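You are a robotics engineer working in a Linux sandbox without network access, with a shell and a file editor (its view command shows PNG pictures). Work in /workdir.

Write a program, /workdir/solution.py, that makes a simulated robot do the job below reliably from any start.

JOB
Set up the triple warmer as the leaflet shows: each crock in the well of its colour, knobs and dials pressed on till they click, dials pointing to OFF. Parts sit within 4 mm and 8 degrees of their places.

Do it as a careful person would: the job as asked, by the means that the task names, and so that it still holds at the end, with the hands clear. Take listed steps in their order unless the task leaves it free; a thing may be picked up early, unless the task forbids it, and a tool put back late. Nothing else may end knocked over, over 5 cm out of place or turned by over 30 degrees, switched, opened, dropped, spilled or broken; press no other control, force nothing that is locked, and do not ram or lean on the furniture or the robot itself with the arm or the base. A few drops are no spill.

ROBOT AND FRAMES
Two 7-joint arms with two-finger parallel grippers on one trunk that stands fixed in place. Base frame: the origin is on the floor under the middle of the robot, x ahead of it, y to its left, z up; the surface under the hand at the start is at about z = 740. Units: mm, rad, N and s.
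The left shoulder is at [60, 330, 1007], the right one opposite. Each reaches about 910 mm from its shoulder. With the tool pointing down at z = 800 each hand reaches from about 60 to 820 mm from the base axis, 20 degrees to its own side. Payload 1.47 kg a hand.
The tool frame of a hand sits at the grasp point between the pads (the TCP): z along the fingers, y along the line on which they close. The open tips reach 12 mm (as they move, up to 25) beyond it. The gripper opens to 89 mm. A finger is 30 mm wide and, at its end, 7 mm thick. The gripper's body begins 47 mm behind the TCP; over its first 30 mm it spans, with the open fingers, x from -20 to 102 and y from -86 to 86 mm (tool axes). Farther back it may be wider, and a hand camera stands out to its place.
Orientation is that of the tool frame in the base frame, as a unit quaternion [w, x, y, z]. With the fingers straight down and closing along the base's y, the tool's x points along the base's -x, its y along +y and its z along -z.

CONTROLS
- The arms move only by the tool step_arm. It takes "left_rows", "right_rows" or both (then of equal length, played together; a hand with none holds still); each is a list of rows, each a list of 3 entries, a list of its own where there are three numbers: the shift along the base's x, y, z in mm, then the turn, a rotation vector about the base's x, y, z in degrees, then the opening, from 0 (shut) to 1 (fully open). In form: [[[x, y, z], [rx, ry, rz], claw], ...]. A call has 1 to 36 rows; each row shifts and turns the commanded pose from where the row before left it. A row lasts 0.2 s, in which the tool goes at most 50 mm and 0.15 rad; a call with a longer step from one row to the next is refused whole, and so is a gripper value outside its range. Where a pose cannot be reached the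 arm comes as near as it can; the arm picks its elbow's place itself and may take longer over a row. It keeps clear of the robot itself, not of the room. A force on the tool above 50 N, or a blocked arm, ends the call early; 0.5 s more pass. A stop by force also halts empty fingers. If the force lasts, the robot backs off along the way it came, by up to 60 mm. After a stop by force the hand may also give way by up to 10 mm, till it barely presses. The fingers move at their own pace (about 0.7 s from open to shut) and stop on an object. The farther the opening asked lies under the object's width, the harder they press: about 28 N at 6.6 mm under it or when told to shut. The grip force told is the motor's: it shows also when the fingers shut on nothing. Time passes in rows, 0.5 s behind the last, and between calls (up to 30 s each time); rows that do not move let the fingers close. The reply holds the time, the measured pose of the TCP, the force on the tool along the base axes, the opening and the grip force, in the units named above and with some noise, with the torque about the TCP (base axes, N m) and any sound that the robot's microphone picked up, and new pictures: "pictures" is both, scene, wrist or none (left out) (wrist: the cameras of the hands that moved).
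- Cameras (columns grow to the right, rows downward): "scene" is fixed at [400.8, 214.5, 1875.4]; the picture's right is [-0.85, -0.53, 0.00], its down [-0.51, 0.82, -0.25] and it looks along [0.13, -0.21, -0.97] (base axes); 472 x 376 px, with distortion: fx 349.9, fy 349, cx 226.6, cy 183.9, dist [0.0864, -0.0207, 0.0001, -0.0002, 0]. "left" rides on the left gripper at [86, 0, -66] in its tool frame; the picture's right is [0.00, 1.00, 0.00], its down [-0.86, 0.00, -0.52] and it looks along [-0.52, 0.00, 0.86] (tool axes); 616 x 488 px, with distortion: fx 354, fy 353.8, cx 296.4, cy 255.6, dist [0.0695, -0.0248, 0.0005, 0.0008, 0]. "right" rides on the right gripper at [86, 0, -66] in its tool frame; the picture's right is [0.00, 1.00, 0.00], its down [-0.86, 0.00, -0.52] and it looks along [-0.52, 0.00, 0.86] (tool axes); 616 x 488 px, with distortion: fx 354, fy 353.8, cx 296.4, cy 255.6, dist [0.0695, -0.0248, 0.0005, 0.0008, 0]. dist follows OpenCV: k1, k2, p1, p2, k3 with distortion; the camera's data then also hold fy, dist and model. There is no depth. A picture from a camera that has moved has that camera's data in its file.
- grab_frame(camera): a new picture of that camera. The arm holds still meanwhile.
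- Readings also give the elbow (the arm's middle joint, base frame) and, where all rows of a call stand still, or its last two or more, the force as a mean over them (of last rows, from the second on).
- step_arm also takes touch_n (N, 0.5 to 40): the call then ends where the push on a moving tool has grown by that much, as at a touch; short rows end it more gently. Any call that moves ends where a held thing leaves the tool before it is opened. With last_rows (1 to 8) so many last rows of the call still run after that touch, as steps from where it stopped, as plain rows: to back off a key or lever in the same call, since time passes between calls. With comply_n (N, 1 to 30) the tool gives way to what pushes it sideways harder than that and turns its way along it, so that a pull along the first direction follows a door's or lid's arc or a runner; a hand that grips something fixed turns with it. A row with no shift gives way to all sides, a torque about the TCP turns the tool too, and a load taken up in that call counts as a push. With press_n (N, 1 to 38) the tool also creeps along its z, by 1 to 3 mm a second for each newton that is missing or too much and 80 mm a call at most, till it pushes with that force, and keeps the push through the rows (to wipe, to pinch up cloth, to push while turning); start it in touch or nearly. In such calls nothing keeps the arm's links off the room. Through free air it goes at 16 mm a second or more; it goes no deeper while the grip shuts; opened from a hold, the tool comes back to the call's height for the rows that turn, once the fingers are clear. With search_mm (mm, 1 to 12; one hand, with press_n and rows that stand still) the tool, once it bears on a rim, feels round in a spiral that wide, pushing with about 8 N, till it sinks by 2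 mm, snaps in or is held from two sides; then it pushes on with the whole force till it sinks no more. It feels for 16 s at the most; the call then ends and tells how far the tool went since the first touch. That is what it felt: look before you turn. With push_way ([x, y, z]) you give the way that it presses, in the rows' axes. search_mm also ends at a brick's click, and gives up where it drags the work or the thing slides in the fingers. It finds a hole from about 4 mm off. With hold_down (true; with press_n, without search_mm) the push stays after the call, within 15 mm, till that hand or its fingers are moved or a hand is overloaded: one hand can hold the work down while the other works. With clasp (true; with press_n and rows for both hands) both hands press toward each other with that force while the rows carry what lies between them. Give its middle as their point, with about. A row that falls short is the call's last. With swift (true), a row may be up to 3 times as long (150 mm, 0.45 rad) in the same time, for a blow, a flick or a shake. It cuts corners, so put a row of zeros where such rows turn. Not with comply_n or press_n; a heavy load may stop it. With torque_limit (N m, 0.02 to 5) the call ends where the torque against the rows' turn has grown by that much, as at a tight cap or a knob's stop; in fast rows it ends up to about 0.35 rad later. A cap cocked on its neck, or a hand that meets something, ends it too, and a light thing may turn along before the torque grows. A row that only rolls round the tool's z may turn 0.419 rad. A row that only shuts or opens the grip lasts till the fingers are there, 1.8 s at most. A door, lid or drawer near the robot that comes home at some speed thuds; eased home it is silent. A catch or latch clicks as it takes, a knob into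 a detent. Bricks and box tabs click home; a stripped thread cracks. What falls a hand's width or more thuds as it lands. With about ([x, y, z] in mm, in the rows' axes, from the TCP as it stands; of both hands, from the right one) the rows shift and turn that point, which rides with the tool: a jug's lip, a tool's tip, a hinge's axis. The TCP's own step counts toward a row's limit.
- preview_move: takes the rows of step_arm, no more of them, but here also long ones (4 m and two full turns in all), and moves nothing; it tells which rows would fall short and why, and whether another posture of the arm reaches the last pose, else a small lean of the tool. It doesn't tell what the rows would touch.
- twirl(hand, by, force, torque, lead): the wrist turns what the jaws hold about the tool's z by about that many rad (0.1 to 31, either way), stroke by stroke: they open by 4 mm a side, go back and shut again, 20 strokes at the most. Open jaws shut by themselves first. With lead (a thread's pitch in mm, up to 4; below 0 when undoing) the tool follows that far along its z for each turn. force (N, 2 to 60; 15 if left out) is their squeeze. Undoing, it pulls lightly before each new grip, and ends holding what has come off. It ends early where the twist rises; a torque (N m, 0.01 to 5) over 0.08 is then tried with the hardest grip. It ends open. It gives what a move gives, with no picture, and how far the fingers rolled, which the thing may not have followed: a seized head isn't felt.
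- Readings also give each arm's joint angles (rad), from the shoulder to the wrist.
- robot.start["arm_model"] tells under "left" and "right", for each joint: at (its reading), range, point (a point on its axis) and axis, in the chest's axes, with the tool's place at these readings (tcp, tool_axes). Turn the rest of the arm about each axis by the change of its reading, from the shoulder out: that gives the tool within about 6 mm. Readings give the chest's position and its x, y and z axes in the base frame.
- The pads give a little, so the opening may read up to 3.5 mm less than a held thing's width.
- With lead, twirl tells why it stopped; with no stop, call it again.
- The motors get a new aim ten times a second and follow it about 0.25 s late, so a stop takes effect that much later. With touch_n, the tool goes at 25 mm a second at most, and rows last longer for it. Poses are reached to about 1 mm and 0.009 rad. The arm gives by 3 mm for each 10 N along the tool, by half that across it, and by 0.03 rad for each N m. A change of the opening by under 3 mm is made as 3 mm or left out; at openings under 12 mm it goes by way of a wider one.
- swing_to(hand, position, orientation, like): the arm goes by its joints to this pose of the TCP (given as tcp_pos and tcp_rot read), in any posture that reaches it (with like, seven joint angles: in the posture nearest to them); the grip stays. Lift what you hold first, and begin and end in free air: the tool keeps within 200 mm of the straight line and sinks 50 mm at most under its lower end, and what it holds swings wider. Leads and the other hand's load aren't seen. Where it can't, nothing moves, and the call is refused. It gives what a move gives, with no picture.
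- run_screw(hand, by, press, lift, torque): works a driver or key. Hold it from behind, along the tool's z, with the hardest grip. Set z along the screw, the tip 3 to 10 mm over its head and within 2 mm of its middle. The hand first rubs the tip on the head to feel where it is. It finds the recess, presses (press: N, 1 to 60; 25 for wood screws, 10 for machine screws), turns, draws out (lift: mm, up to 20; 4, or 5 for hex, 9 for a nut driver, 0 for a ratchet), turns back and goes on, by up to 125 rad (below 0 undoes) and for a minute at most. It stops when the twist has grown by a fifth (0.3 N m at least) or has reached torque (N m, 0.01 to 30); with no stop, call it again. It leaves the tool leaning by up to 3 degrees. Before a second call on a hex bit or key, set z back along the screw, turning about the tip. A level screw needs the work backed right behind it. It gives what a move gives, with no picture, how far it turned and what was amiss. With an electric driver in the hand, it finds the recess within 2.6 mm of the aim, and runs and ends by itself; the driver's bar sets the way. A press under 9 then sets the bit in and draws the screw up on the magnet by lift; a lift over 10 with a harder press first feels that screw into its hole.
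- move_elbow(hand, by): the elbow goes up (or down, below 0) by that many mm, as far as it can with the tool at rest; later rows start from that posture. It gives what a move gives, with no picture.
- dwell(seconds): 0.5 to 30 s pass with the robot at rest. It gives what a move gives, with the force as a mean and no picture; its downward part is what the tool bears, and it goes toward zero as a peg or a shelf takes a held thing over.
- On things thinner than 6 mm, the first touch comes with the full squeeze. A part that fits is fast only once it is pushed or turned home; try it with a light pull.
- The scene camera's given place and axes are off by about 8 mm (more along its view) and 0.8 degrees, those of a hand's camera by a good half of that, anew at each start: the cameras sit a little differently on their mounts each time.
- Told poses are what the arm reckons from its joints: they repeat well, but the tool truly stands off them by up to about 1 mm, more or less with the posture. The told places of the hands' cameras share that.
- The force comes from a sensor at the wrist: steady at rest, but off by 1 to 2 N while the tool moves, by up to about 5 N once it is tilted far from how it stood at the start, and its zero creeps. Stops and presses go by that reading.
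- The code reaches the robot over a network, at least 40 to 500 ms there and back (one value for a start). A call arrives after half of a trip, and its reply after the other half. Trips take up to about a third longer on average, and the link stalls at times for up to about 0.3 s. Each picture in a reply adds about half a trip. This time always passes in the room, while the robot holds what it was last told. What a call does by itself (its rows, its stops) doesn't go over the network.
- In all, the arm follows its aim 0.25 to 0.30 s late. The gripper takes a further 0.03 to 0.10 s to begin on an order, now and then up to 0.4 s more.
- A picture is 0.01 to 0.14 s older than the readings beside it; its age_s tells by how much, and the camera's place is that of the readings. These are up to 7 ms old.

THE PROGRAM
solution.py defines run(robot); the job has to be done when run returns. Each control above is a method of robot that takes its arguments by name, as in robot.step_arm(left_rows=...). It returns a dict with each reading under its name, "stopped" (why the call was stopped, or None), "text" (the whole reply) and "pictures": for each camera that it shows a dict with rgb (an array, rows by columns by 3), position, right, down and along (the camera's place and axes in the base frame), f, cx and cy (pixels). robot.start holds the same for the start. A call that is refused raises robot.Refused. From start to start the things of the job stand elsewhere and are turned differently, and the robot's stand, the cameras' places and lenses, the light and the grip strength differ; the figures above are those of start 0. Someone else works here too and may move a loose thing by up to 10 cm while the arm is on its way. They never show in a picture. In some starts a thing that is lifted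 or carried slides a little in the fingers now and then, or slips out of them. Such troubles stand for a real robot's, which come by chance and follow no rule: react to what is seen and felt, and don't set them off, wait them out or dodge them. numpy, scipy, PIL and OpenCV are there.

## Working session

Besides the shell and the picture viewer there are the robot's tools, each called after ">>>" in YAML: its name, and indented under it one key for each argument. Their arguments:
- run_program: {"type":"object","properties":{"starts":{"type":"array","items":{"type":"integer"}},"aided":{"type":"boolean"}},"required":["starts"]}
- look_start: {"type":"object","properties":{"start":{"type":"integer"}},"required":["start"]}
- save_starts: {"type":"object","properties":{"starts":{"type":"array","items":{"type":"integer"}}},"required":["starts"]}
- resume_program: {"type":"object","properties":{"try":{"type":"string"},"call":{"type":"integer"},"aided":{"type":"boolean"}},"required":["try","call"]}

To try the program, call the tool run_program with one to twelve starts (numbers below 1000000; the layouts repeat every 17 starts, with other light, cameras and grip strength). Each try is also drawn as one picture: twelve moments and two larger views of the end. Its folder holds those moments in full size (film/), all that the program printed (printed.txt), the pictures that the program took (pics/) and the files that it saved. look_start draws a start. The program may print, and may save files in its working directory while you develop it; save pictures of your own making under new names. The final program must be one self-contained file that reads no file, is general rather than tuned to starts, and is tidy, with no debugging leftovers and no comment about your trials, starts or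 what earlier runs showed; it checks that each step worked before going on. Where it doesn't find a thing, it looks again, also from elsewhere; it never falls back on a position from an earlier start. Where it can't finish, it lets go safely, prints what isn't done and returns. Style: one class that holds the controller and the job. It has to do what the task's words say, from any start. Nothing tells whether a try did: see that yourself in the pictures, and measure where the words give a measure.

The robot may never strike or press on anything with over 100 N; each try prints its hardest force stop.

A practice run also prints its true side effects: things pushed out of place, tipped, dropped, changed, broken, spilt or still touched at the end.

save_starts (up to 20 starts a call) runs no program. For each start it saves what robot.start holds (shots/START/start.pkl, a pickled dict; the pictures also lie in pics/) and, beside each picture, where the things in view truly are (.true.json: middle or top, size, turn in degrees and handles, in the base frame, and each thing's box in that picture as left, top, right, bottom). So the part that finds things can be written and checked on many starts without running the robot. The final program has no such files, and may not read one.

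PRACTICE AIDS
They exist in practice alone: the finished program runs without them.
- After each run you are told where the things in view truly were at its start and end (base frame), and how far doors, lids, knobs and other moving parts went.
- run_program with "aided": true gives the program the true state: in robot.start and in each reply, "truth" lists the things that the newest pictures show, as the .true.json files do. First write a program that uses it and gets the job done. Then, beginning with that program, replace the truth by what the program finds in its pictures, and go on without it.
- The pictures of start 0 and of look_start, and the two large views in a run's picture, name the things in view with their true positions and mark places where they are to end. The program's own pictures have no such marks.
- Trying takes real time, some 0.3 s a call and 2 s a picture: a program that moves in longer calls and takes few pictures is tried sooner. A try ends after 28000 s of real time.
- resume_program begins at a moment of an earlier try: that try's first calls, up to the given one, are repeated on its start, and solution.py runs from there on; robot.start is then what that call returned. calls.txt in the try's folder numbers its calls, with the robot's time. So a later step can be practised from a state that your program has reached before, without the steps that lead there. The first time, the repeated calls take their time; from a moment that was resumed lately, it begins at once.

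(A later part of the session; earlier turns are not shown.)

>>> run_program:
  starts: [161,162,163,164,165,166,167,168,169,170,171,172]

```text
start 161: the program ran to its end; ended at 862 s after 528 calls; force stops 0; side effects: none; picture: runs/047_start161/film.png
truly, at the start (base frame, mm): triple warmer middle [625.0, 96.0, 780.0], turned -84.0 degrees; small red crock middle [565.0, 380.0, 787.0], turned -91.0 degrees; small lid middle [526.0, -362.0, 763.0], turned -60.0 degrees; lid rest middle [438.0, 208.0, 792.0], turned -90.0 degrees; small cream crock middle [696.0, 498.0, 787.0], turned -100.0 degrees; small lid middle [470.0, -186.0, 764.0], turned -142.0 degrees; lid rest middle [438.0, 123.0, 792.0], turned -90.0 degrees; small green crock middle [412.0, 477.0, 787.0], turned -125.0 degrees; small lid middle [726.0, -332.0, 762.0], turned -145.0 degrees; lid rest middle [438.0, 38.0, 792.0], turned -90.0 degrees; spoon cup middle [376.0, 110.0, 771.0], turned 124.0 degrees; lid knob middle [734.0, -191.0, 753.0], turned 29.0 degrees; grey dial middle [574.0, 476.0, 759.0], turned 96.0 degrees; lid knob middle [367.0, -129.0, 753.0], turned 165.0 degrees; grey dial middle [386.0, 307.0, 749.0], turned -138.0 degrees; lid knob middle [621.0, -389.0, 753.0], turned 105.0 degrees
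truly, at the end (base frame, mm): triple warmer middle [625.0, 96.0, 780.0], turned -84.0 degrees; small red crock middle [626.0, 217.0, 799.0], turned -7.0 degrees; small lid middle [650.0, -23.0, 844.0], turned 76.0 degrees; lid rest middle [693.0, 224.0, 830.0], turned -84.0 degrees; small cream crock middle [638.0, 98.0, 799.0], turned -141.0 degrees; small lid middle [627.0, 218.0, 844.0], turned -73.0 degrees; lid rest middle [704.0, 105.0, 831.0], turned -84.0 degrees; small green crock middle [651.0, -22.0, 799.0], turned 6.0 degrees; small lid middle [637.0, 97.0, 844.0], turned -64.0 degrees; lid rest middle [719.0, -13.0, 830.0], turned -84.0 degrees; spoon cup middle [571.0, 31.0, 814.0], turned -143.0 degrees; lid knob middle [627.0, 218.0, 858.0], turned 17.0 degrees; grey dial middle [557.0, 88.0, 817.0], turned -83.0 degrees; lid knob middle [637.0, 97.0, 858.0], turned -152.0 degrees; lid knob middle [650.0, -23.0, 858.0], turned 57.0 degrees; grey dial middle [543.0, 208.0, 817.0], turned -84.0 degrees
Setback: the crock isn't where it was
The warmer is set up.

start 162: the program ran to its end; ended at 989 s after 532 calls; force stops 0; side effects: none; picture: runs/047_start162/film.png
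truly, at the start (base frame, mm): triple warmer middle [605.0, -90.0, 780.0], turned -89.0 degrees; small red crock middle [555.0, 177.0, 787.0], turned -90.0 degrees; small lid middle [416.0, -559.0, 763.0], turned -62.0 degrees; lid rest middle [435.0, 17.0, 792.0], turned -90.0 degrees; small cream crock middle [692.0, 310.0, 787.0], turned 60.0 degrees; small lid middle [578.0, -383.0, 764.0], turned -161.0 degrees; lid rest middle [435.0, -68.0, 792.0], turned -90.0 degrees; small green crock middle [407.0, 324.0, 787.0], turned 68.0 degrees; small lid middle [611.0, -612.0, 754.0], turned 116.0 degrees; lid rest middle [435.0, -153.0, 792.0], turned -90.0 degrees; spoon cup middle [398.0, -315.0, 771.0], turned 39.0 degrees; lid knob middle [408.0, -380.0, 763.0], turned 28.0 degrees; grey dial middle [374.0, 173.0, 754.0], turned 59.0 degrees; lid knob middle [488.0, -408.0, 763.0], turned -159.0 degrees; grey dial middle [568.0, 323.0, 759.0], turned -3.0 degrees; lid knob middle [741.0, -334.0, 753.0], turned 63.0 degrees
truly, at the end (base frame, mm): triple warmer middle [605.0, -90.0, 780.0], turned -89.0 degrees; small red crock middle [614.0, 29.0, 799.0], turned 26.0 degrees; small lid middle [618.0, -90.0, 844.0], turned 51.0 degrees; lid rest middle [683.0, 31.0, 830.0], turned -88.0 degrees; small cream crock middle [618.0, -90.0, 799.0], turned 25.0 degrees; small lid middle [613.0, 29.0, 844.0], turned 147.0 degrees; lid rest middle [686.0, -89.0, 830.0], turned -88.0 degrees; small green crock middle [622.0, -209.0, 799.0], turned -66.0 degrees; small lid middle [621.0, -208.0, 844.0], turned 32.0 degrees; lid rest middle [689.0, -208.0, 830.0], turned -88.0 degrees; spoon cup middle [544.0, -153.0, 814.0], turned 76.0 degrees; lid knob middle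 [621.0, -208.0, 858.0], turned -46.0 degrees; grey dial middle [536.0, -92.0, 817.0], turned -88.0 degrees; lid knob middle [618.0, -90.0, 858.0], turned 151.0 degrees; grey dial middle [533.0, 28.0, 817.0], turned -91.0 degrees; lid knob middle [613.0, 29.0, 858.0], turned 109.0 degrees
The warmer is set up.

start 163: the program ran to its end; ended at 1130 s after 608 calls; force stops 0; side effects: none; picture: runs/047_start163/film.png
truly, at the start (base frame, mm): triple warmer middle [619.0, 45.0, 780.0], turned -88.0 degrees; small red crock middle [535.0, 319.0, 787.0], turned -89.0 degrees; small lid middle [405.0, -287.0, 764.0], turned 140.0 degrees; lid rest middle [435.0, 167.0, 792.0], turned -90.0 degrees; small cream crock middle [663.0, 503.0, 785.0], turned 32.0 degrees; small lid middle [555.0, -242.0, 764.0], turned -90.0 degrees; lid rest middle [435.0, 82.0, 792.0], turned -90.0 degrees; small green crock middle [382.0, 355.0, 787.0], turned -142.0 degrees; small lid middle [760.0, -337.0, 759.0], turned -43.0 degrees; lid rest middle [435.0, -3.0, 792.0], turned -90.0 degrees; spoon cup middle [459.0, -184.0, 767.0], turned -178.0 degrees; lid knob middle [651.0, -380.0, 763.0], turned 150.0 degrees; grey dial middle [446.0, 244.0, 756.0], turned -164.0 degrees; lid knob middle [596.0, -422.0, 753.0], turned -79.0 degrees; grey dial middle [639.0, 336.0, 759.0], turned -166.0 degrees; lid knob middle [706.0, -215.0, 763.0], turned 30.0 degrees
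truly, at the end (base frame, mm): triple warmer middle [619.0, 45.0, 780.0], turned -88.0 degrees; small red crock middle [628.0, 167.0, 799.0], turned 2.0 degrees; small lid middle [631.0, 45.0, 844.0], turned -6.0 degrees; lid rest middle [697.0, 168.0, 830.0], turned -88.0 degrees; small cream crock middle [631.0, 45.0, 799.0], turned -41.0 degrees; small lid middle [626.0, 167.0, 844.0], turned -133.0 degrees; lid rest middle [700.0, 48.0, 830.0], turned -89.0 degrees; small green crock middle [636.0, -74.0, 799.0], turned 12.0 degrees; small lid middle [636.0, -75.0, 844.0], turned -64.0 degrees; lid rest middle [704.0, -72.0, 830.0], turned -88.0 degrees; spoon cup middle [559.0, -16.0, 814.0], turned 146.0 degrees; lid knob middle [631.0, 45.0, 858.0], turned -102.0 degrees; grey dial middle [553.0, -77.0, 817.0], turned -89.0 degrees; lid knob middle [636.0, -75.0, 858.0], turned 138.0 degrees; grey dial middle [550.0, 43.0, 817.0], turned -89.0 degrees; lid knob middle [626.0, 167.0, 858.0], turned 2.0 degrees
Setback: the rest slipped out of the fingers
Setback: the lid slipped out of the fingers
The warmer is set up.

start 164: the program ran to its end; ended at 930 s after 580 calls; force stops 0; side effects: none; picture: runs/047_start164/film.png
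truly, at the start (base frame, mm): triple warmer middle [605.0, 42.0, 780.0], turned -90.0 degrees; small red crock middle [395.0, 469.0, 787.0], turned 124.0 degrees; small lid middle [450.0, -438.0, 760.0], turned 73.0 degrees; lid rest middle [435.0, 167.0, 792.0], turned -90.0 degrees; small cream crock middle [654.0, 471.0, 787.0], turned 9.0 degrees; small lid middle [582.0, -251.0, 764.0], turned 116.0 degrees; lid rest middle [435.0, 82.0, 792.0], turned -90.0 degrees; small green crock middle [385.0, 306.0, 787.0], turned -151.0 degrees; small lid middle [655.0, -412.0, 763.0], turned 126.0 degrees; lid rest middle [435.0, -3.0, 792.0], turned -90.0 degrees; spoon cup middle [363.0, 28.0, 771.0], turned 24.0 degrees; lid knob middle [540.0, -341.0, 763.0], turned -103.0 degrees; grey dial middle [541.0, 530.0, 749.0], turned 62.0 degrees; lid knob middle [366.0, -163.0, 754.0], turned -50.0 degrees; grey dial middle [738.0, 199.0, 749.0], turned -25.0 degrees; lid knob middle [746.0, -308.0, 753.0], turned 134.0 degrees
truly, at the end (base frame, mm): triple warmer middle [605.0, 42.0, 780.0], turned -90.0 degrees; small red crock middle [618.0, 162.0, 799.0], turned -165.0 degrees; small lid middle [618.0, -78.0, 844.0], turned -41.0 degrees; lid rest middle [686.0, 163.0, 830.0], turned -90.0 degrees; small cream crock middle [618.0, 43.0, 799.0], turned -70.0 degrees; small lid middle [617.0, 163.0, 844.0], turned -135.0 degrees; lid rest middle [686.0, 42.0, 830.0], turned -90.0 degrees; small green crock middle [618.0, -77.0, 799.0], turned 13.0 degrees; small lid middle [617.0, 42.0, 844.0], turned -110.0 degrees; lid rest middle [686.0, -78.0, 830.0], turned -90.0 degrees; spoon cup middle [542.0, -18.0, 814.0], turned 10.0 degrees; lid knob middle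 [618.0, -78.0, 858.0], turned 56.0 degrees; grey dial middle [536.0, 162.0, 817.0], turned -91.0 degrees; lid knob middle [617.0, 163.0, 858.0], turned 13.0 degrees; grey dial middle [536.0, -78.0, 817.0], turned -90.0 degrees; lid knob middle [617.0, 42.0, 858.0], turned -177.0 degrees
Setback: the dial slipped out of the fingers
The warmer is set up.

start 165: the program ran to its end; ended at 853 s after 518 calls; force stops 0; side effects: none; picture: runs/047_start165/film.png
truly, at the start (base frame, mm): triple warmer middle [705.0, 42.0, 780.0], turned -90.0 degrees; small red crock middle [636.0, 318.0, 787.0], turned -88.0 degrees; small lid middle [528.0, -387.0, 764.0], turned -93.0 degrees; lid rest middle [525.0, 145.0, 792.0], turned -93.0 degrees; small cream crock middle [824.0, 346.0, 784.0], turned -75.0 degrees; small lid middle [639.0, -251.0, 764.0], turned -93.0 degrees; lid rest middle [521.0, 60.0, 792.0], turned -93.0 degrees; small green crock middle [484.0, 416.0, 787.0], turned 28.0 degrees; small lid middle [760.0, -407.0, 764.0], turned 72.0 degrees; lid rest middle [517.0, -25.0, 792.0], turned -93.0 degrees; spoon cup middle [617.0, -399.0, 781.0], turned 129.0 degrees; lid knob middle [746.0, -306.0, 763.0], turned 34.0 degrees; grey dial middle [629.0, 517.0, 749.0], turned 23.0 degrees; lid knob middle [860.0, -215.0, 753.0], turned -137.0 degrees; grey dial middle [492.0, 313.0, 759.0], turned -149.0 degrees; lid knob middle [753.0, -193.0, 763.0], turned -16.0 degrees
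truly, at the end (base frame, mm): triple warmer middle [705.0, 42.0, 780.0], turned -90.0 degrees; small red crock middle [719.0, 161.0, 799.0], turned -41.0 degrees; small lid middle [718.0, -79.0, 844.0], turned 30.0 degrees; lid rest middle [786.0, 163.0, 830.0], turned -90.0 degrees; small cream crock middle [719.0, 43.0, 799.0], turned -60.0 degrees; small lid middle [718.0, 161.0, 844.0], turned -131.0 degrees; lid rest middle [786.0, 43.0, 830.0], turned 91.0 degrees; small green crock middle [719.0, -78.0, 799.0], turned -112.0 degrees; small lid middle [717.0, 43.0, 844.0], turned 146.0 degrees; lid rest middle [784.0, -78.0, 831.0], turned -90.0 degrees; spoon cup middle [644.0, -17.0, 814.0], turned -99.0 degrees; lid knob middle [718.0, -79.0, 858.0], turned 21.0 degrees; grey dial middle [636.0, 162.0, 817.0], turned -91.0 degrees; lid knob middle [717.0, 43.0, 858.0], turned -56.0 degrees; grey dial middle [636.0, 42.0, 817.0], turned -92.0 degrees; lid knob middle [718.0, 161.0, 858.0], turned -50.0 degrees
The warmer is set up.

start 166: the program ran to its end; ended at 911 s after 567 calls; force stops 0; side effects: none; picture: runs/047_start166/film.png
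truly, at the start (base frame, mm): triple warmer middle [505.0, -8.0, 780.0], turned -90.0 degrees; small red crock middle [463.0, 277.0, 787.0], turned -90.0 degrees; small lid middle [328.0, -389.0, 764.0], turned -173.0 degrees; lid rest middle [322.0, 105.0, 792.0], turned -91.0 degrees; small cream crock middle [560.0, 414.0, 787.0], turned 83.0 degrees; small lid middle [464.0, -521.0, 759.0], turned -175.0 degrees; lid rest middle [320.0, 20.0, 792.0], turned -91.0 degrees; small green crock middle [341.0, 359.0, 787.0], turned 87.0 degrees; small lid middle [653.0, -454.0, 760.0], turned -117.0 degrees; lid rest middle [319.0, -65.0, 792.0], turned -91.0 degrees; spoon cup middle [283.0, -181.0, 781.0], turned -127.0 degrees; lid knob middle [425.0, -360.0, 763.0], turned 125.0 degrees; grey dial middle [557.0, 281.0, 759.0], turned 33.0 degrees; lid knob middle [442.0, -296.0, 763.0], turned -121.0 degrees; grey dial middle [431.0, 461.0, 749.0], turned 40.0 degrees; lid knob middle [522.0, -257.0, 763.0], turned -30.0 degrees
truly, at the end (base frame, mm): triple warmer middle [505.0, -8.0, 780.0], turned -90.0 degrees; small red crock middle [519.0, 112.0, 799.0], turned -123.0 degrees; small lid middle [518.0, 111.0, 844.0], turned 132.0 degrees; lid rest middle [586.0, 112.0, 830.0], turned -90.0 degrees; small cream crock middle [518.0, -7.0, 799.0], turned 158.0 degrees; small lid middle [517.0, -128.0, 844.0], turned 35.0 degrees; lid rest middle [586.0, -8.0, 830.0], turned -90.0 degrees; small green crock middle [518.0, -128.0, 799.0], turned -162.0 degrees; small lid middle [518.0, -8.0, 844.0], turned -29.0 degrees; lid rest middle [587.0, -127.0, 830.0], turned -90.0 degrees; spoon cup middle [443.0, -68.0, 814.0], turned -89.0 degrees; lid knob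 middle [517.0, -128.0, 858.0], turned 91.0 degrees; grey dial middle [436.0, -8.0, 817.0], turned -90.0 degrees; lid knob middle [518.0, -8.0, 858.0], turned 175.0 degrees; grey dial middle [436.0, 112.0, 817.0], turned -91.0 degrees; lid knob middle [518.0, 111.0, 858.0], turned 151.0 degrees
Setback: the fingers didn't close on the lid as they should
Setback: the lid isn't where it was
The warmer is set up.

start 167: the program ran to its end; ended at 997 s after 630 calls; force stops 0; side effects: none; picture: runs/047_start167/film.png
truly, at the start (base frame, mm): triple warmer middle [655.0, 42.0, 780.0], turned -90.0 degrees; small red crock middle [583.0, 319.0, 787.0], turned -88.0 degrees; small lid middle [538.0, -455.0, 760.0], turned -177.0 degrees; lid rest middle [485.0, 167.0, 792.0], turned -90.0 degrees; small cream crock middle [789.0, 392.0, 777.0], turned -6.0 degrees; small lid middle [660.0, -290.0, 764.0], turned -14.0 degrees; lid rest middle [485.0, 82.0, 792.0], turned -90.0 degrees; small green crock middle [471.0, 415.0, 787.0], turned -88.0 degrees; small lid middle [705.0, -405.0, 763.0], turned 97.0 degrees; lid rest middle [485.0, -3.0, 792.0], turned -90.0 degrees; spoon cup middle [413.0, 11.0, 771.0], turned -70.0 degrees; lid knob middle [424.0, -197.0, 754.0], turned -147.0 degrees; grey dial middle [689.0, 508.0, 749.0], turned -158.0 degrees; lid knob middle [488.0, -186.0, 753.0], turned 51.0 degrees; grey dial middle [784.0, 197.0, 749.0], turned 148.0 degrees; lid knob middle [858.0, -238.0, 754.0], turned -169.0 degrees
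truly, at the end (base frame, mm): triple warmer middle [655.0, 42.0, 780.0], turned -90.0 degrees; small red crock middle [667.0, 162.0, 799.0], turned 31.0 degrees; small lid middle [667.0, -79.0, 844.0], turned -42.0 degrees; lid rest middle [736.0, 162.0, 830.0], turned -90.0 degrees; small cream crock middle [667.0, 43.0, 799.0], turned -47.0 degrees; small lid middle [666.0, 163.0, 844.0], turned -46.0 degrees; lid rest middle [736.0, 42.0, 830.0], turned -90.0 degrees; small green crock middle [668.0, -78.0, 799.0], turned 53.0 degrees; small lid middle [666.0, 44.0, 844.0], turned 171.0 degrees; lid rest middle [736.0, -77.0, 830.0], turned -90.0 degrees; spoon cup middle [594.0, -18.0, 814.0], turned 24.0 degrees; lid knob middle [666.0, 44.0, 858.0], turned 76.0 degrees; grey dial middle [586.0, 162.0, 817.0], turned -93.0 degrees; lid knob middle [666.0, 163.0, 858.0], turned 62.0 degrees; grey dial middle [586.0, 42.0, 817.0], turned -89.0 degrees; lid knob middle [667.0, -79.0, 858.0], turned -51.0 degrees
Setback: the knob slipped out of the fingers
The warmer is set up.

start 168: the program ran to its end; ended at 1031 s after 542 calls; force stops 0; side effects: none; picture: runs/047_start168/film.png
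truly, at the start (base frame, mm): triple warmer middle [570.0, -54.0, 780.0], turned -90.0 degrees; small red crock middle [501.0, 215.0, 787.0], turned 160.0 degrees; small lid middle [337.0, -460.0, 764.0], turned 19.0 degrees; lid rest middle [405.0, 63.0, 792.0], turned -96.0 degrees; small cream crock middle [665.0, 353.0, 787.0], turned -108.0 degrees; small lid middle [451.0, -320.0, 764.0], turned 89.0 degrees; lid rest middle [396.0, -21.0, 792.0], turned -96.0 degrees; small green crock middle [358.0, 352.0, 787.0], turned -170.0 degrees; small lid middle [660.0, -325.0, 761.0], turned 85.0 degrees; lid rest middle [387.0, -106.0, 792.0], turned -96.0 degrees; spoon cup middle [332.0, -262.0, 763.0], turned 169.0 degrees; lid knob middle [373.0, -365.0, 763.0], turned -100.0 degrees; grey dial middle [385.0, 232.0, 759.0], turned 36.0 degrees; lid knob middle [298.0, -289.0, 754.0], turned -120.0 degrees; grey dial middle [455.0, 408.0, 749.0], turned 55.0 degrees; lid knob middle [568.0, -546.0, 753.0], turned -69.0 degrees
truly, at the end (base frame, mm): triple warmer middle [570.0, -54.0, 780.0], turned -90.0 degrees; small red crock middle [584.0, 66.0, 799.0], turned 31.0 degrees; small lid middle [583.0, -174.0, 844.0], turned -14.0 degrees; lid rest middle [652.0, 66.0, 830.0], turned -90.0 degrees; small cream crock middle [583.0, -54.0, 799.0], turned -127.0 degrees; small lid middle [583.0, -55.0, 844.0], turned 36.0 degrees; lid rest middle [649.0, -55.0, 831.0], turned -90.0 degrees; small green crock middle [583.0, -174.0, 799.0], turned -48.0 degrees; small lid middle [583.0, 66.0, 844.0], turned 122.0 degrees; lid rest middle [649.0, -174.0, 831.0], turned -90.0 degrees; spoon cup middle [507.0, -112.0, 814.0], turned -151.0 degrees; lid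 knob middle [583.0, -55.0, 858.0], turned 37.0 degrees; grey dial middle [500.0, -173.0, 817.0], turned -88.0 degrees; lid knob middle [583.0, 66.0, 858.0], turned 25.0 degrees; grey dial middle [502.0, 67.0, 817.0], turned -90.0 degrees; lid knob middle [583.0, -174.0, 858.0], turned 11.0 degrees
The warmer is set up.

start 169: the program ran to its end; ended at 3429 s after 2063 calls; force stops 0; side effects: none; picture: runs/047_start169/film.png
truly, at the start (base frame, mm): triple warmer middle [595.0, 38.0, 780.0], turned -91.0 degrees; small red crock middle [581.0, 315.0, 787.0], turned -88.0 degrees; small lid middle [426.0, -374.0, 764.0], turned -155.0 degrees; lid rest middle [435.0, 167.0, 792.0], turned -90.0 degrees; small cream crock middle [721.0, 407.0, 787.0], turned 149.0 degrees; small lid middle [580.0, -243.0, 764.0], turned -90.0 degrees; lid rest middle [435.0, 82.0, 792.0], turned -90.0 degrees; small green crock middle [455.0, 457.0, 787.0], turned -115.0 degrees; small lid middle [726.0, -414.0, 762.0], turned -161.0 degrees; lid rest middle [435.0, -3.0, 792.0], turned -90.0 degrees; spoon cup middle [372.0, 48.0, 771.0], turned -98.0 degrees; lid knob middle [737.0, -211.0, 763.0], turned -140.0 degrees; grey dial middle [594.0, 526.0, 749.0], turned 174.0 degrees; lid knob middle [622.0, -422.0, 753.0], turned 44.0 degrees; grey dial middle [438.0, 319.0, 759.0], turned -115.0 degrees; lid knob middle [743.0, -119.0, 753.0], turned -35.0 degrees
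truly, at the end (base frame, mm): triple warmer middle [595.0, 38.0, 780.0], turned -91.0 degrees; small red crock middle [609.0, 159.0, 799.0], turned -1.0 degrees; small lid middle [607.0, -84.0, 844.0], turned -36.0 degrees; lid rest middle [676.0, 37.0, 830.0], turned -91.0 degrees; small cream crock middle [717.0, 404.0, 787.0], turned 150.0 degrees; small lid middle [608.0, 158.0, 844.0], turned -137.0 degrees; lid rest middle [605.0, 38.0, 779.0], turned -102.0 degrees; small green crock middle [607.0, -82.0, 799.0], turned 15.0 degrees; small lid middle [726.0, -414.0, 762.0], turned -161.0 degrees; lid rest middle [675.0, -82.0, 830.0], turned -91.0 degrees; spoon cup middle [532.0, -21.0, 814.0], turned -102.0 degrees; lid knob middle [607.0, -84.0, 858.0], turned -62.0 degrees; grey dial middle [527.0, 159.0, 817.0], turned -91.0 degrees; lid knob middle [622.0, -422.0, 753.0], turned 44.0 degrees; grey dial middle [526.0, 39.0, 817.0], turned -93.0 degrees; lid knob middle [608.0, 158.0, 858.0], turned -18.0 degrees
Setback: the rest slipped out of the fingers
Setback: there is no way to take the rest
Setback: there is no way to take the rest
Setback: there is no way to take the rest
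Setback: there is no way to take the rest
Setback: there is no way to take the rest
Setback: there is no way to take the rest
Setback: there is no way to take the rest
Setback: there is no way to take the rest
Setback: there is no way to take the rest
Setback: there is no way to take the rest
Setback: there is no way to take the rest
Setback: there is no way to take the rest
Setback: there is no way to take the rest
Setback: there is no way to take the rest
Setback: there is no way to take the rest
Setback: there is no way to take the rest
Setback: the cream crock doesn't go in
Setback: the cream crock doesn't go in
Setback: the cream crock doesn't go in
Setback: the cream crock doesn't go in
Setback: the cream crock doesn't go in
Setback: the cream crock doesn't go in
Setback: the cream crock doesn't go in
Setback: the cream crock doesn't go in
Setback: the cream crock doesn't go in
Setback: the cream crock doesn't go in
Setback: the cream crock doesn't go in
Setback: the cream crock doesn't go in
Setback: the cream crock doesn't go in
Setback: the cream crock doesn't go in
Setback: the cream crock doesn't go in
Setback: the cream crock doesn't go in
Setback: the cream crock doesn't go in
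Setback: the cream crock doesn't go in
Not done: red rest, cream crock, cream lid, cream knob

start 170: the program ran to its end; ended at 905 s after 535 calls; force stops 0; side effects: none; picture: runs/047_start170/film.png
truly, at the start (base frame, mm): triple warmer middle [650.0, -117.0, 780.0], turned -92.0 degrees; small red crock middle [612.0, 184.0, 787.0], turned -93.0 degrees; small lid middle [465.0, -503.0, 764.0], turned 25.0 degrees; lid rest middle [485.0, 17.0, 792.0], turned -90.0 degrees; small cream crock middle [813.0, 241.0, 783.0], turned -118.0 degrees; small lid middle [605.0, -392.0, 764.0], turned -90.0 degrees; lid rest middle [485.0, -68.0, 792.0], turned -90.0 degrees; small green crock middle [496.0, 341.0, 787.0], turned -28.0 degrees; small lid middle [762.0, -460.0, 764.0], turned 74.0 degrees; lid rest middle [485.0, -153.0, 792.0], turned -90.0 degrees; spoon cup middle [426.0, -296.0, 771.0], turned -13.0 degrees; lid knob middle [647.0, -601.0, 753.0], turned -158.0 degrees; grey dial middle [415.0, 94.0, 749.0], turned -77.0 degrees; lid knob middle [591.0, -603.0, 753.0], turned 102.0 degrees; grey dial middle [594.0, 347.0, 759.0], turned -176.0 degrees; lid knob middle [685.0, -338.0, 763.0], turned 10.0 degrees
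truly, at the end (base frame, mm): triple warmer middle [650.0, -117.0, 780.0], turned -92.0 degrees; small red crock middle [667.0, 2.0, 799.0], turned -39.0 degrees; small lid middle [658.0, -237.0, 844.0], turned -55.0 degrees; lid rest middle [734.0, 1.0, 830.0], turned -92.0 degrees; small cream crock middle [664.0, -118.0, 799.0], turned -119.0 degrees; small lid middle [667.0, 1.0, 844.0], turned 24.0 degrees; lid rest middle [731.0, -120.0, 830.0], turned -92.0 degrees; small green crock middle [659.0, -238.0, 799.0], turned -154.0 degrees; small lid middle [663.0, -119.0, 844.0], turned 141.0 degrees; lid rest middle [728.0, -239.0, 830.0], turned -92.0 degrees; spoon cup middle [587.0, -177.0, 814.0], turned -66.0 degrees; lid knob middle [663.0, -119.0, 858.0], turned -154.0 degrees; grey dial middle [578.0, -235.0, 817.0], turned -92.0 degrees; lid knob middle [658.0, -237.0, 858.0], turned 165.0 degrees; grey dial middle [584.0, 4.0, 817.0], turned -91.0 degrees; lid knob middle [667.0, 1.0, 858.0], turned -56.0 degrees
The warmer is set up.

start 171: the program ran to its end; ended at 738 s after 503 calls; force stops 0; side effects: none; picture: runs/047_start171/film.png
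truly, at the start (base frame, mm): triple warmer middle [505.0, -8.0, 780.0], turned -90.0 degrees; small red crock middle [454.0, 270.0, 787.0], turned -91.0 degrees; small lid middle [395.0, -455.0, 763.0], turned -44.0 degrees; lid rest middle [335.0, 117.0, 792.0], turned -90.0 degrees; small cream crock middle [601.0, 409.0, 787.0], turned -170.0 degrees; small lid middle [491.0, -277.0, 764.0], turned -85.0 degrees; lid rest middle [335.0, 32.0, 792.0], turned -90.0 degrees; small green crock middle [317.0, 351.0, 787.0], turned 26.0 degrees; small lid middle [606.0, -387.0, 764.0], turned -113.0 degrees; lid rest middle [335.0, -53.0, 792.0], turned -90.0 degrees; spoon cup middle [368.0, -132.0, 781.0], turned 38.0 degrees; lid knob middle [378.0, -298.0, 763.0], turned 71.0 degrees; grey dial middle [310.0, 240.0, 759.0], turned -62.0 degrees; lid knob middle [555.0, -482.0, 753.0], turned 146.0 degrees; grey dial middle [381.0, 472.0, 749.0], turned 144.0 degrees; lid knob middle [380.0, -246.0, 763.0], turned -40.0 degrees
truly, at the end (base frame, mm): triple warmer middle [505.0, -8.0, 780.0], turned -90.0 degrees; small red crock middle [518.0, 111.0, 799.0], turned -41.0 degrees; small lid middle [517.0, -128.0, 844.0], turned -25.0 degrees; lid rest middle [586.0, 113.0, 830.0], turned -90.0 degrees; small cream crock middle [519.0, -8.0, 799.0], turned -101.0 degrees; small lid middle [516.0, 111.0, 844.0], turned -128.0 degrees; lid rest middle [586.0, -7.0, 830.0], turned -90.0 degrees; small green crock middle [518.0, -127.0, 799.0], turned 132.0 degrees; small lid middle [518.0, -9.0, 844.0], turned -43.0 degrees; lid rest middle [586.0, -128.0, 830.0], turned -89.0 degrees; spoon cup middle [443.0, -68.0, 814.0], turned -179.0 degrees; lid knob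 middle [518.0, -9.0, 858.0], turned -7.0 degrees; grey dial middle [436.0, -128.0, 817.0], turned -90.0 degrees; lid knob middle [517.0, -128.0, 858.0], turned -106.0 degrees; grey dial middle [436.0, 112.0, 817.0], turned -90.0 degrees; lid knob middle [516.0, 111.0, 858.0], turned 159.0 degrees
The warmer is set up.

start 172: the program ran to its end; ended at 913 s after 573 calls; force stops 0; side effects: none; picture: runs/047_start172/film.png
truly, at the start (base frame, mm): triple warmer middle [605.0, -58.0, 780.0], turned -90.0 degrees; small red crock middle [405.0, 210.0, 787.0], turned -66.0 degrees; small lid middle [383.0, -455.0, 764.0], turned 147.0 degrees; lid rest middle [435.0, 67.0, 792.0], turned -90.0 degrees; small cream crock middle [747.0, 342.0, 783.0], turned 12.0 degrees; small lid middle [534.0, -316.0, 764.0], turned 84.0 degrees; lid rest middle [435.0, -18.0, 792.0], turned -90.0 degrees; small green crock middle [428.0, 431.0, 783.0], turned 10.0 degrees; small lid middle [627.0, -545.0, 760.0], turned 123.0 degrees; lid rest middle [435.0, -103.0, 792.0], turned -90.0 degrees; spoon cup middle [422.0, -283.0, 766.0], turned -180.0 degrees; lid knob middle [391.0, -301.0, 763.0], turned 91.0 degrees; grey dial middle [500.0, 341.0, 759.0], turned -104.0 degrees; lid knob middle [752.0, -436.0, 753.0], turned -101.0 degrees; grey dial middle [678.0, 433.0, 756.0], turned 51.0 degrees; lid knob middle [701.0, -353.0, 763.0], turned 176.0 degrees
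truly, at the end (base frame, mm): triple warmer middle [604.0, -58.0, 780.0], turned -90.0 degrees; small red crock middle [617.0, 63.0, 799.0], turned 38.0 degrees; small lid middle [616.0, -59.0, 844.0], turned -69.0 degrees; lid rest middle [685.0, 62.0, 830.0], turned -90.0 degrees; small cream crock middle [616.0, -58.0, 799.0], turned -26.0 degrees; small lid middle [615.0, 62.0, 844.0], turned -147.0 degrees; lid rest middle [686.0, -57.0, 830.0], turned -90.0 degrees; small green crock middle [617.0, -177.0, 799.0], turned -119.0 degrees; small lid middle [616.0, -176.0, 844.0], turned 36.0 degrees; lid rest middle [683.0, -177.0, 831.0], turned -90.0 degrees; spoon cup middle [542.0, -118.0, 814.0], turned 140.0 degrees; lid knob middle [616.0, -59.0, 858.0], turned -150.0 degrees; grey dial middle [535.0, -58.0, 817.0], turned -91.0 degrees; lid knob middle [616.0, -176.0, 858.0], turned -132.0 degrees; grey dial middle [535.0, 62.0, 817.0], turned -90.0 degrees; lid knob middle [615.0, 62.0, 858.0], turned 142.0 degrees
The warmer is set up.
```

```bash
cd /workdir && sh dev/lg.sh 047_start169 170 | head -80; cat dev/lg.sh; cat dev/q60.py
```

```text
#61 effort_to_take rest<433.1 169.1 749.9 t1.2 h-1> -> 0.0011580973888832423 
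#61 effort_to_take rest<434.3 80.6 749.7 t1.7 h180> -> 0.002419902521788595 
#61 effort_to_take rest<434.0 -1.7 751.0 t1.1 h-179> -> 0.002320656955575401 
#61 effort_to_take dial<736.3 181.9 739.4 t1.1 h-0> -> 8.029570592513117  cpu1.0
#67 locate dial<735.7 182.7 740.7 t0.1 h44> [view25 view26] -> True 
#67 effort_to_take dial<735.7 182.7 740.7 t0.1 h44> -> 4.070487954796785 
#67 effort_to_take dial<735.7 182.7 740.7 t0.1 h44> -> 0.8591207099023981 
#67 plan_relay dial<735.7 182.7 740.7 t0.1 h44> -> move(left c1.2 lean10 w31 sp14 pick<739.4 182.6 771.1 t170.1 h-0> put<461.5 -224.5 780.3 t170.0 h-60>)  cpu5.0
#77 see_load view28 ->  held [ -9.   -0.9 -29.2] lean 9.6 roll 0.1 spin 45.3
   #79 T3 <462.6 -224.9 781.0 t170.4 h-60> F [0.  0.1 0.8] op 30.7 stop8
#81 set_down <461.5 -224.5 780.3 t170.0 h-60> ->  
#81 effort_to_take knob<742.7 -118.8 737.8 t0.9 h0> -> 1.3824052780466756 
#86 locate rest<434.5 -2.6 749.6 t0.0 h-179> [view29 view30] -> True 
#86 plan_seating rest<434.5 -2.6 749.6 t0.0 h-179> green rest -> move(right c0.2 lean10 w54 sp14 pick<433.0 -2.6 830.2 t170.0 h1> put<672.3 -82.8 867.9 t170.0 h-1>) 
#96 see_load view32 ->  held [-13.1  -0.2 -79.6] lean 10.5 roll 0.1 spin 179.9
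#98 see_load view33 ->  held [-13.2   0.  -79.7] lean 10.5 roll 0.1 spin 179.7
   #101 T4 <672.5 -82.6 868.0 t169.6 h-0> F [-1.  -0.8  0.2] op 54.1 stop13
   sits_in [view34] True [   0.1    0.5   -0.2   -0.5   -0.1 -179.9] 0.57
#110 locate rest<433.6 82.7 750.0 t0.0 h180> [view35 view36] -> True 
#110 plan_seating rest<433.6 82.7 750.0 t0.0 h180> cream rest -> move(left c0.4 lean10 w54 sp14 pick<432.1 82.7 830.6 t170.0 h-0> put<674.3 37.4 868.1 t170.0 h-1>) 
   #118 swing_to {} <638.2 38.1 934.2 t170.7 h-1> F [ 0.8 -0.3 -0.9] op 0.0 stopped (left hand): the held thing left the tool; the comma 
#128 comb rest [view38 view39 view40 view41 view42] [638.2  38.1 934.2] -> [rest<563.5 40.7 764.2 t67.3 h-2> s0.65 rest<754.7 -21.0 783.2 t86.8 h175> s0.43 rest<746.1 -54
#134 locate rest<563.3 40.7 764.3 t67.5 h-1> [view43 view44 view45] -> True 
#134 find_again rest<563.3 40.7 764.3 t67.5 h-1> ->   cpu13.8
#140 locate rest<563.4 41.0 764.5 t68.1 h-2> [view46 view47 view48] -> True 
#140 plan_seating rest<563.4 41.0 764.4 t68.0 h-2> cream rest ->   cpu1.1
#140 plan_relay rest<563.4 41.0 764.4 t68.0 h-2> ->   cpu2.2
#140 effort_to_take rest<563.4 41.0 764.4 t68.0 h-2> -> inf  cpu1.0
#140 effort_to_take rest<563.4 41.0 764.4 t68.0 h-2> -> inf  cpu1.0
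#140 make_room rest<563.4 41.0 764.4 t68.0 h-2> -> False  cpu2.0
#140 plan_shove rest<563.4 41.0 764.4 t68.0 h-2> ->  
#140 shove rest<563.4 41.0 764.4 t68.0 h-2> -> False 
#146 locate rest<563.3 40.6 763.9 t67.3 h-1> [view49 view50 view51] -> True 
#146 plan_seating rest<563.3 40.6 764.0 t67.4 h-1> cream rest ->   cpu1.0
#146 plan_relay rest<563.3 40.6 764.0 t67.4 h-1> ->   cpu2.2
#146 effort_to_take rest<563.3 40.6 764.0 t67.4 h-1> -> inf  cpu1.0
#146 effort_to_take rest<563.3 40.6 764.0 t67.4 h-1> -> inf 
#146 make_room rest<563.3 40.6 764.0 t67.4 h-1> -> False  cpu1.9
#146 plan_shove rest<563.3 40.6 764.0 t67.4 h-1> ->  
#146 shove rest<563.3 40.6 764.0 t67.4 h-1> -> False 
#152 locate rest<433.7 167.6 750.2 t0.0 h-0> [view52 view53 view54] -> True 
#152 plan_seating rest<433.9 167.9 750.2 t0.5 h-0> cream rest -> move(right c0.5 lean20 w54 sp14 pick<430.6 167.3 830.4 t159.8 h-0> put<672.9 37.5 867.7 t160.0 h-1>) 
#163 see_load view56 ->  held [-25.9  -0.  -77.7] lean 20.9 roll -0.0 spin 0.5
#165 see_load view57 ->  held [-26.    0.6 -78. ] lean 21.0 roll -0.4 spin 0.5
   sits_in [view58] True [-0.3  0.4 -0.1  0.   0.1  0.1] 0.65
#178 locate rest<564.0 40.8 763.7 t66.6 h-3> [view59 view60 view61] -> True 
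#178 plan_seating rest<564.0 40.8 763.7 t66.6 h-3> red rest ->   cpu1.0
#178 plan_relay rest<564.0 40.8 763.7 t66.6 h-3> ->   cpu2.5
#178 effort_to_take rest<564.0 40.8 763.7 t66.6 h-3> -> inf  cpu1.1
#178 effort_to_take rest<564.0 40.8 763.7 t66.6 h-3> -> inf  cpu1.1
#178 make_room rest<564.0 40.8 763.7 t66.6 h-3> -> False  cpu2.1
#178 plan_shove rest<564.0 40.8 763.7 t66.6 h-3> ->  
#178 shove rest<564.0 40.8 763.7 t66.6 h-3> -> False 
#184 locate rest<564.0 40.7 763.7 t66.6 h-4> [view62 view63 view64] -> True 
#184 plan_seating rest<564.0 40.7 763.7 t66.7 h-3> red rest ->   cpu1.2
#184 plan_relay rest<564.0 40.7 763.7 t66.7 h-3> ->   cpu2.6
#184 effort_to_take rest<564.0 40.7 763.7 t66.7 h-3> -> inf  cpu1.2
#184 effort_to_take rest<564.0 40.7 763.7 t66.7 h-3> -> inf  cpu1.1
#184 make_room rest<564.0 40.7 763.7 t66.7 h-3> -> False  cpu2.3
#184 plan_shove rest<564.0 40.7 763.7 t66.7 h-3> ->  
#184 shove rest<564.0 40.7 763.7 t66.7 h-3> -> False 
#190 locate rest<563.4 40.4 763.7 t67.2 h-1> [view65 view66 view67] -> True 
#190 plan_seating rest<563.4 40.4 763.7 t67.2 h-1> red rest ->   cpu1.1
#190 plan_relay rest<563.4 40.4 763.7 t67.2 h-1> ->   cpu2.5
#190 effort_to_take rest<563.4 40.4 763.7 t67.2 h-1> -> inf  cpu1.1
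#190 effort_to_take rest<563.4 40.4 763.7 t67.2 h-1> -> inf  cpu1.1
#190 make_room rest<563.4 40.4 763.7 t67.2 h-1> -> False  cpu2.2
#190 plan_shove rest<563.4 40.4 763.7 t67.2 h-1> ->  
#190 shove rest<563.4 40.4 763.7 t67.2 h-1> -> False 
#196 locate rest<563.7 40.3 764.0 t67.0 h-1> [view68 view69 view70] -> True 
#196 plan_seating rest<563.7 40.3 764.0 t67.1 h-1> red rest ->   cpu1.0
#196 plan_relay rest<563.7 40.3 764.0 t67.1 h-1> ->   cpu2.4
#196 effort_to_take rest<563.7 40.3 764.0 t67.1 h-1> -> inf  cpu1.0
#196 effort_to_take rest<563.7 40.3 764.0 t67.1 h-1> -> inf  cpu1.0
#196 make_room rest<563.7 40.3 764.0 t67.1 h-1> -> False  cpu2.0
#196 plan_shove rest<563.7 40.3 764.0 t67.1 h-1> ->  
#196 shove rest<563.7 40.3 764.0 t67.1 h-1> -> False 
#202 locate rest<563.7 40.9 763.8 t67.0 h-2> [view71 view72 view73] -> True 
#202 plan_seating rest<563.7 40.9 763.8 t67.0 h-2> red rest ->   cpu1.0
#202 plan_relay rest<563.7 40.9 763.8 t67.0 h-2> ->   cpu2.3
# condensed log: sh dev/lg.sh 014_start2
grep -v "#[0-9]* track_deck\|register\|#[0-9]* confirm \|#[0-9]* pick_up \|gets_shut_in.*False\|press_n\|#[0-9]* check_seated\|#[0-9]* press_home\|calibrate\|find_warmer" /workdir/runs/$1*/log.txt | sed 's/ cpu0\.[0-9]//; s/stopped in row \([0-9]*\).*hand): the force on the tool ch[a-z ]*/stop\1/; s/step_arm //; s/{.touch_n.: \([0-9]\)}/T\1/; s/^[0-9]* #/#/' | cut -c1-${2:-200} | awk '/ T4 /{c++; if(c>2) next} !/ T4 /{if(c>2) print "   ..."c" taps"; c=0} {print}'
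exec(open('/workdir/dev/ld.py').read())
run='040_start139'
ims=[]
pose=shift(596.2,369.5,741.3)@turn('z',152)
for grp in ([72,73],[79,80,81],[82,83],[92,93]):
    vs=[lv(run,n) for n in grp]
    w=state(vs[0]); part=min([q for q in w.parts if q.kind=='dial'],key=lambda q:np.linalg.norm(spot(q.pose)-spot(pose)))
    sc=w.screens(part)
    m=refined('dial',pose,vs,sc)
    print(grp,m.support,spot(m.pose),tilt_of(m.pose),[round(support(SHAPES['dial'].outline,m.pose,[v],sc),2) for v in vs])
    for v in vs: ims.append(lab(crop(v,m.pose,SHAPES['dial'],size=40,screens=sc),v.n))
sheet(ims,5)
```

```bash
cd /workdir && cat src/c_models.py; sed -n 1,110p src/d_parts.py
```

```text
# ---------------------------------------------------------------------------------------------
# The warmer.  Its frame lies in the middle of the deck, x toward the slots, y toward OFF.
# ---------------------------------------------------------------------------------------------

TABLE_Z, DECK_HEIGHT = 740.0, 68.0
STATIONS = {"red": 120.0, "cream": 0.0, "green": -120.0}
WELL_X, SLOT_X, SHAFT_X, POCKET = 13.0, 81.0, -69.0, (-62.5, -60.0)
RING = joined([circle(54.45), circle(44.9)])
DECK = joined(
    [circle(radius, 0, WELL_X, y) for y in STATIONS.values() for radius in (54.45, 44.9)]
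    + [line((SLOT_X + x, y - 15, 0), (SLOT_X + x, y + 15, 0)) for y in STATIONS.values() for x in (-6.8, 6.8)]
    + [line((x, -183, 0), (x, 183, 0), 6) for x in (-95, 95)]
    + [line((-93, y, 0), (93, y, 0), 6) for y in (-185, 185)]
    + [circle(17.8, 0, *POCKET)])
WARMER_BLOCK = box((-95, 95), (-185, 185), (-DECK_HEIGHT, 0))
WELL_DEPTH, SLOT_DEPTH, POCKET_DEPTH, SHAFT_HEIGHT = 46.0, 20.0, 25.0, 12.0


def warmer_solid(points):
    x, y, z = np.moveaxis(points, -1, 0)
    aside = y - STATIONS["red"] * np.clip(np.round(y / STATIONS["red"]), -1, 1)
    hollows = (np.maximum(np.hypot(x - WELL_X, aside) - 44.9, -WELL_DEPTH - z),
               np.maximum(np.maximum(np.abs(x - SLOT_X) - 3.5, np.abs(aside) - 15.5), -SLOT_DEPTH - z),
               np.maximum(np.hypot(x - POCKET[0], y - POCKET[1]) - 17.8, -POCKET_DEPTH - z))
    shafts = bounded(np.hypot(x - SHAFT_X, aside) - 2.8, np.abs(z) - SHAFT_HEIGHT)
    return np.minimum(np.maximum(WARMER_BLOCK(points), -np.minimum.reduce(hollows)), shafts)


def deck_outline(eye):
    return DECK


def locate_deck(view):
    """The warmer's rough frame from its three coloured rings, or None."""
    cell = 2.0
    grid = plan_grid((600, 0, TABLE_Z + DECK_HEIGHT), (350, 480), cell)
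    rings = maximum_filter(plan_support(*plan_edges(view, grid), RING, cell)[0], 3)
    options = []
    for yaw in range(-40, 41):
        step = np.int32(np.round(spot(turn("z", yaw), y=STATIONS["red"])[:2] / cell))
        row = (np.roll(rings, step, (0, 1)) + rings + np.roll(rings, -step, (0, 1))) / 3
        best = np.unravel_index(row.argmax(), row.shape)
        options.append((row[best], shift(*grid[best]) @ turn("z", yaw) @ shift(-WELL_X)))
    score, frame = max(options, key=lambda option: option[0])
    red, green = (colour_at([view], carry(frame, circle(50, 0, WELL_X, STATIONS[name])[0]))
                  for name in ("red", "green"))
    if score < 0.4 or red is None or green is None:
        return None
    return frame if redness(red) > redness(green) + 0.4 else None


def calibrate(frame, views):
    """Fits the deck and the camera's error on its mount together; returns both, and their support."""
    stiffness = np.diag(1 / np.square([30, 30, 3, 0.05, 0.05, 5, 5, 5, 5, 0.5, 0.5, 0.5]))
    step = np.zeros(12)
    for reach in (16, 14, 12, 10, 8, 6, 4, 3, 2, 2, 2):
        current, mount = frame @ twist(step[:6]), twist(step[6:])
        rates, misses, weights = [], [], []
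        for view in views:
            view.eye = view.told @ mount
            points, tangents = placed(current, DECK)
            found, normals, weight = find_edges(view, points, tangents, reach)
            rates.append(np.c_[pixel_rates(view, points, normals, current),
                               -pixel_rates(view, points, normals, view.eye)])
            misses.append(np.sum((found - project(view, points)) * normals, 1))
            weights.append(0.2 * weight)
        step += robust_step(np.vstack(rates), np.hstack(misses), np.hstack(weights), reach, stiffness, step)
    frame, mount = frame @ twist(step[:6]), twist(step[6:])
    for view in views:
        mount_camera(view, mount)
    return Record(deck=frame, mount=mount, support=support(deck_outline, frame, views))


# ---------------------------------------------------------------------------------------------
# The parts.  A part's frame lies in the middle of its foot, z toward its top.
# ---------------------------------------------------------------------------------------------

def lathe(*profile):
    """Shape of a turned part.  The profile lists r, z and the corner's radius, out along the foot
    and back over the top; a radius of None marks a corner that shows no edge."""
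    corners = np.array([corner[:2] for corner in profile], float)
    sides = unit(np.roll(corners, -1, 0) - corners)
    normals = np.c_[sides[:, 1], -sides[:, 0]]
    cuts = np.array([[0.8 * (corner[2] or 0)] for corner in profile])
    chamfered = np.hstack([corners - cuts * np.roll(sides, 1, 0), corners + cuts * sides]).reshape(-1, 2)
    field = polygon_field(np.where((chamfered == 0) & [True, False], -30, chamfered))

    def solid(points):
        return field(np.hypot(points[..., 0], points[..., 1]), points[..., 2])

    def rim(index, eye):
        corner, fillet, before, after = corners[index], profile[index][2], normals[index - 1], normals[index]
        points, tangents = circle(*corner)
        outward, sight = np.cross(tangents, UP), eye - points
        sight = np.c_[np.sum(sight * outward, 1), sight[:, 2]]
        first, second = sight @ before, sight @ after
        skyline = first * second < 0
        normal = unit(np.where(skyline[:, None], np.abs(np.c_[second, first]) @ [before, after], before + after))
        inset = fillet * (normal - (before + after) / (1 + before @ after))
        shown = skyline | ((first > 0) & (fillet < 1.5))
        return (points + inset[:, :1] * outward + inset[:, 1:] * UP)[shown], tangents[shown]

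    def flanks(index, eye):
        (r0, z0), (r1, z1), (out, up) = corners[index], corners[index + 1], normals[index]
        cosine = (out * r0 + up * (z0 - eye[2])) / (out * np.hypot(*eye[:2]) + 1e-9)
        angles = heading(eye) + np.degrees(np.arccos(cosine)) * np.array([1, -1]) if abs(cosine) < 0.9 else []
        return [placed(turn("z", angle), line((r0, 0, z0 + 1), (r1, 0, z1 - 1))) for angle in angles]

    def outline(eye):
        curves = [rim(i, eye) for i, corner in enumerate(profile) if corner[2] is not None]
        for i in range(len(profile) - 1):
            if profile[i + 1][1] - profile[i][1] > 5:
                curves += flanks(i, eye)
        return unhidden(joined(curves), solid, eye)

    hull = np.vstack([circle(r, z)[0][::3] for r, z in corners if r > 0])
    return Record(solid=solid, outline=outline, hull=hull, radius=corners[:, 0].max(), height=corners[:, 1].max())


def plate(half_thickness, *half_profile):
    """Shape of a flat, symmetric part; the profile lists y and z from the foot upward."""
    right = np.array(half_profile, float)
    corners = np.vstack([right, right[::-1] * [-1, 1]])
    field = polygon_field(corners)
    edges = joined([line((x, *a), (x, *b)) for x in (-half_thickness, half_thickness)
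                    for a, b in zip(corners, np.roll(corners, -1, 0))])
    sides = np.cross(edges[1], [1, 0, 0])

    def solid(points):
        return bounded(np.abs(points[..., 0]) - half_thickness, field(points[..., 1], points[..., 2]))

    def outline(eye):
        sight = eye - edges[0]
        skyline = np.sum(sight * sides, 1) * sight[:, 0] * edges[0][:, 0] < 0
        return unhidden((edges[0][skyline], edges[1][skyline]), solid, eye)

    return Record(solid=solid, outline=outline, hull=edges[0][::4], radius=right[:, 0].max(), height=right[:, 1].max())


def unhidden(curve, solid, eye):
    shown = solid(sight_lines(curve[0], eye, 100)).min(1) > -0.6
    return curve[0][shown], curve[1][shown]


SHAPES = {
    "rest": plate(3, (15, 0), (15, 31), (27, 51.5), (26.9, 84.7), (13.6, 84.7), (10.2, 60), (5, 56)),
    "dial": lathe((0, 13, None), (3.3, 13, None), (3.3, 0, 0), (15.5, 0, 0.5), (15.65, 16.9, 0), (14.35, 18, 0),
                  (0, 18, None)),
    "crock": lathe((0, 0, None), (44.2, 0, 3.8), (44.2, 63.5, None), (51, 63.5, 2), (51, 75, 1.4), (47.2, 75, 0),
                   (47.2, 68, None), (39.9, 68, 0), (39.9, 5, None), (0, 5, None)),
    "lid": lathe((0, 8, None), (39.7, 0, None), (44.5, 0, 0), (44.5, 5, 0.8), (39.7, 5, 0), (11.2, 12, 0),
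                 (11.2, 14, 0), (6.2, 14, None), (6.2, 28, 1.4), (0, 28, None)),
    "knob": lathe((0, 15, None), (7, 15, None), (7, 0, 0), (10.4, 0, 1), (10.4, 15, None), (15, 18.5, 3.5),
                  (15, 27, 2.4), (0, 27, None)),
    "cup": lathe((0, 0, None), (17, 0, 3), (17, 62, 0.5), (13.75, 62, 0), (13.75, 3, None), (0, 3, None)),
}
MARK = joined([line((2.5, y, 18), (13.8, y, 18), 1.4) for y in (-1.65, 1.65)]
              + [line((1.9, -1.1, 18), (1.9, 1.1, 18), 0.7)])
TEMPLATE_POINTS, TEMPLATE_REACH, EDGE_BINS, CUBE = 36, 21, 12, 48
RESTING_TILTS = {"rest": (0, 90), "dial": (0, 28, 90, 180), "crock": (0,), "lid": (0,), "knob": (0, 82, 180),
                 "cup": (0, 90, 180)}


def stance(kind, tilt, yaw):
    """Pose of a part that rests on z = 0 with its middle over the origin."""
    shape = SHAPES[kind]
    pose = turn("z", yaw) @ turn("y", tilt) @ shift(z=-shape.height / 2)
    return shift(z=-carry(pose, shape.hull)[..., 2].min(-1)) @ pose


def stances(kind):
    for tilt in RESTING_TILTS[kind]:
        step = 360 if tilt % 180 == 0 and kind != "rest" else 45 if tilt < 45 and kind != "rest" else 20
        for yaw in range(0, 360, step):
            yield tilt, stance(kind, tilt, yaw)


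def middle_of(kind, pose):
    return spot(pose, z=SHAPES[kind].height / 2)


def tilt_of(pose):
    return angle_between(pose[..., :3, 2], UP)
```

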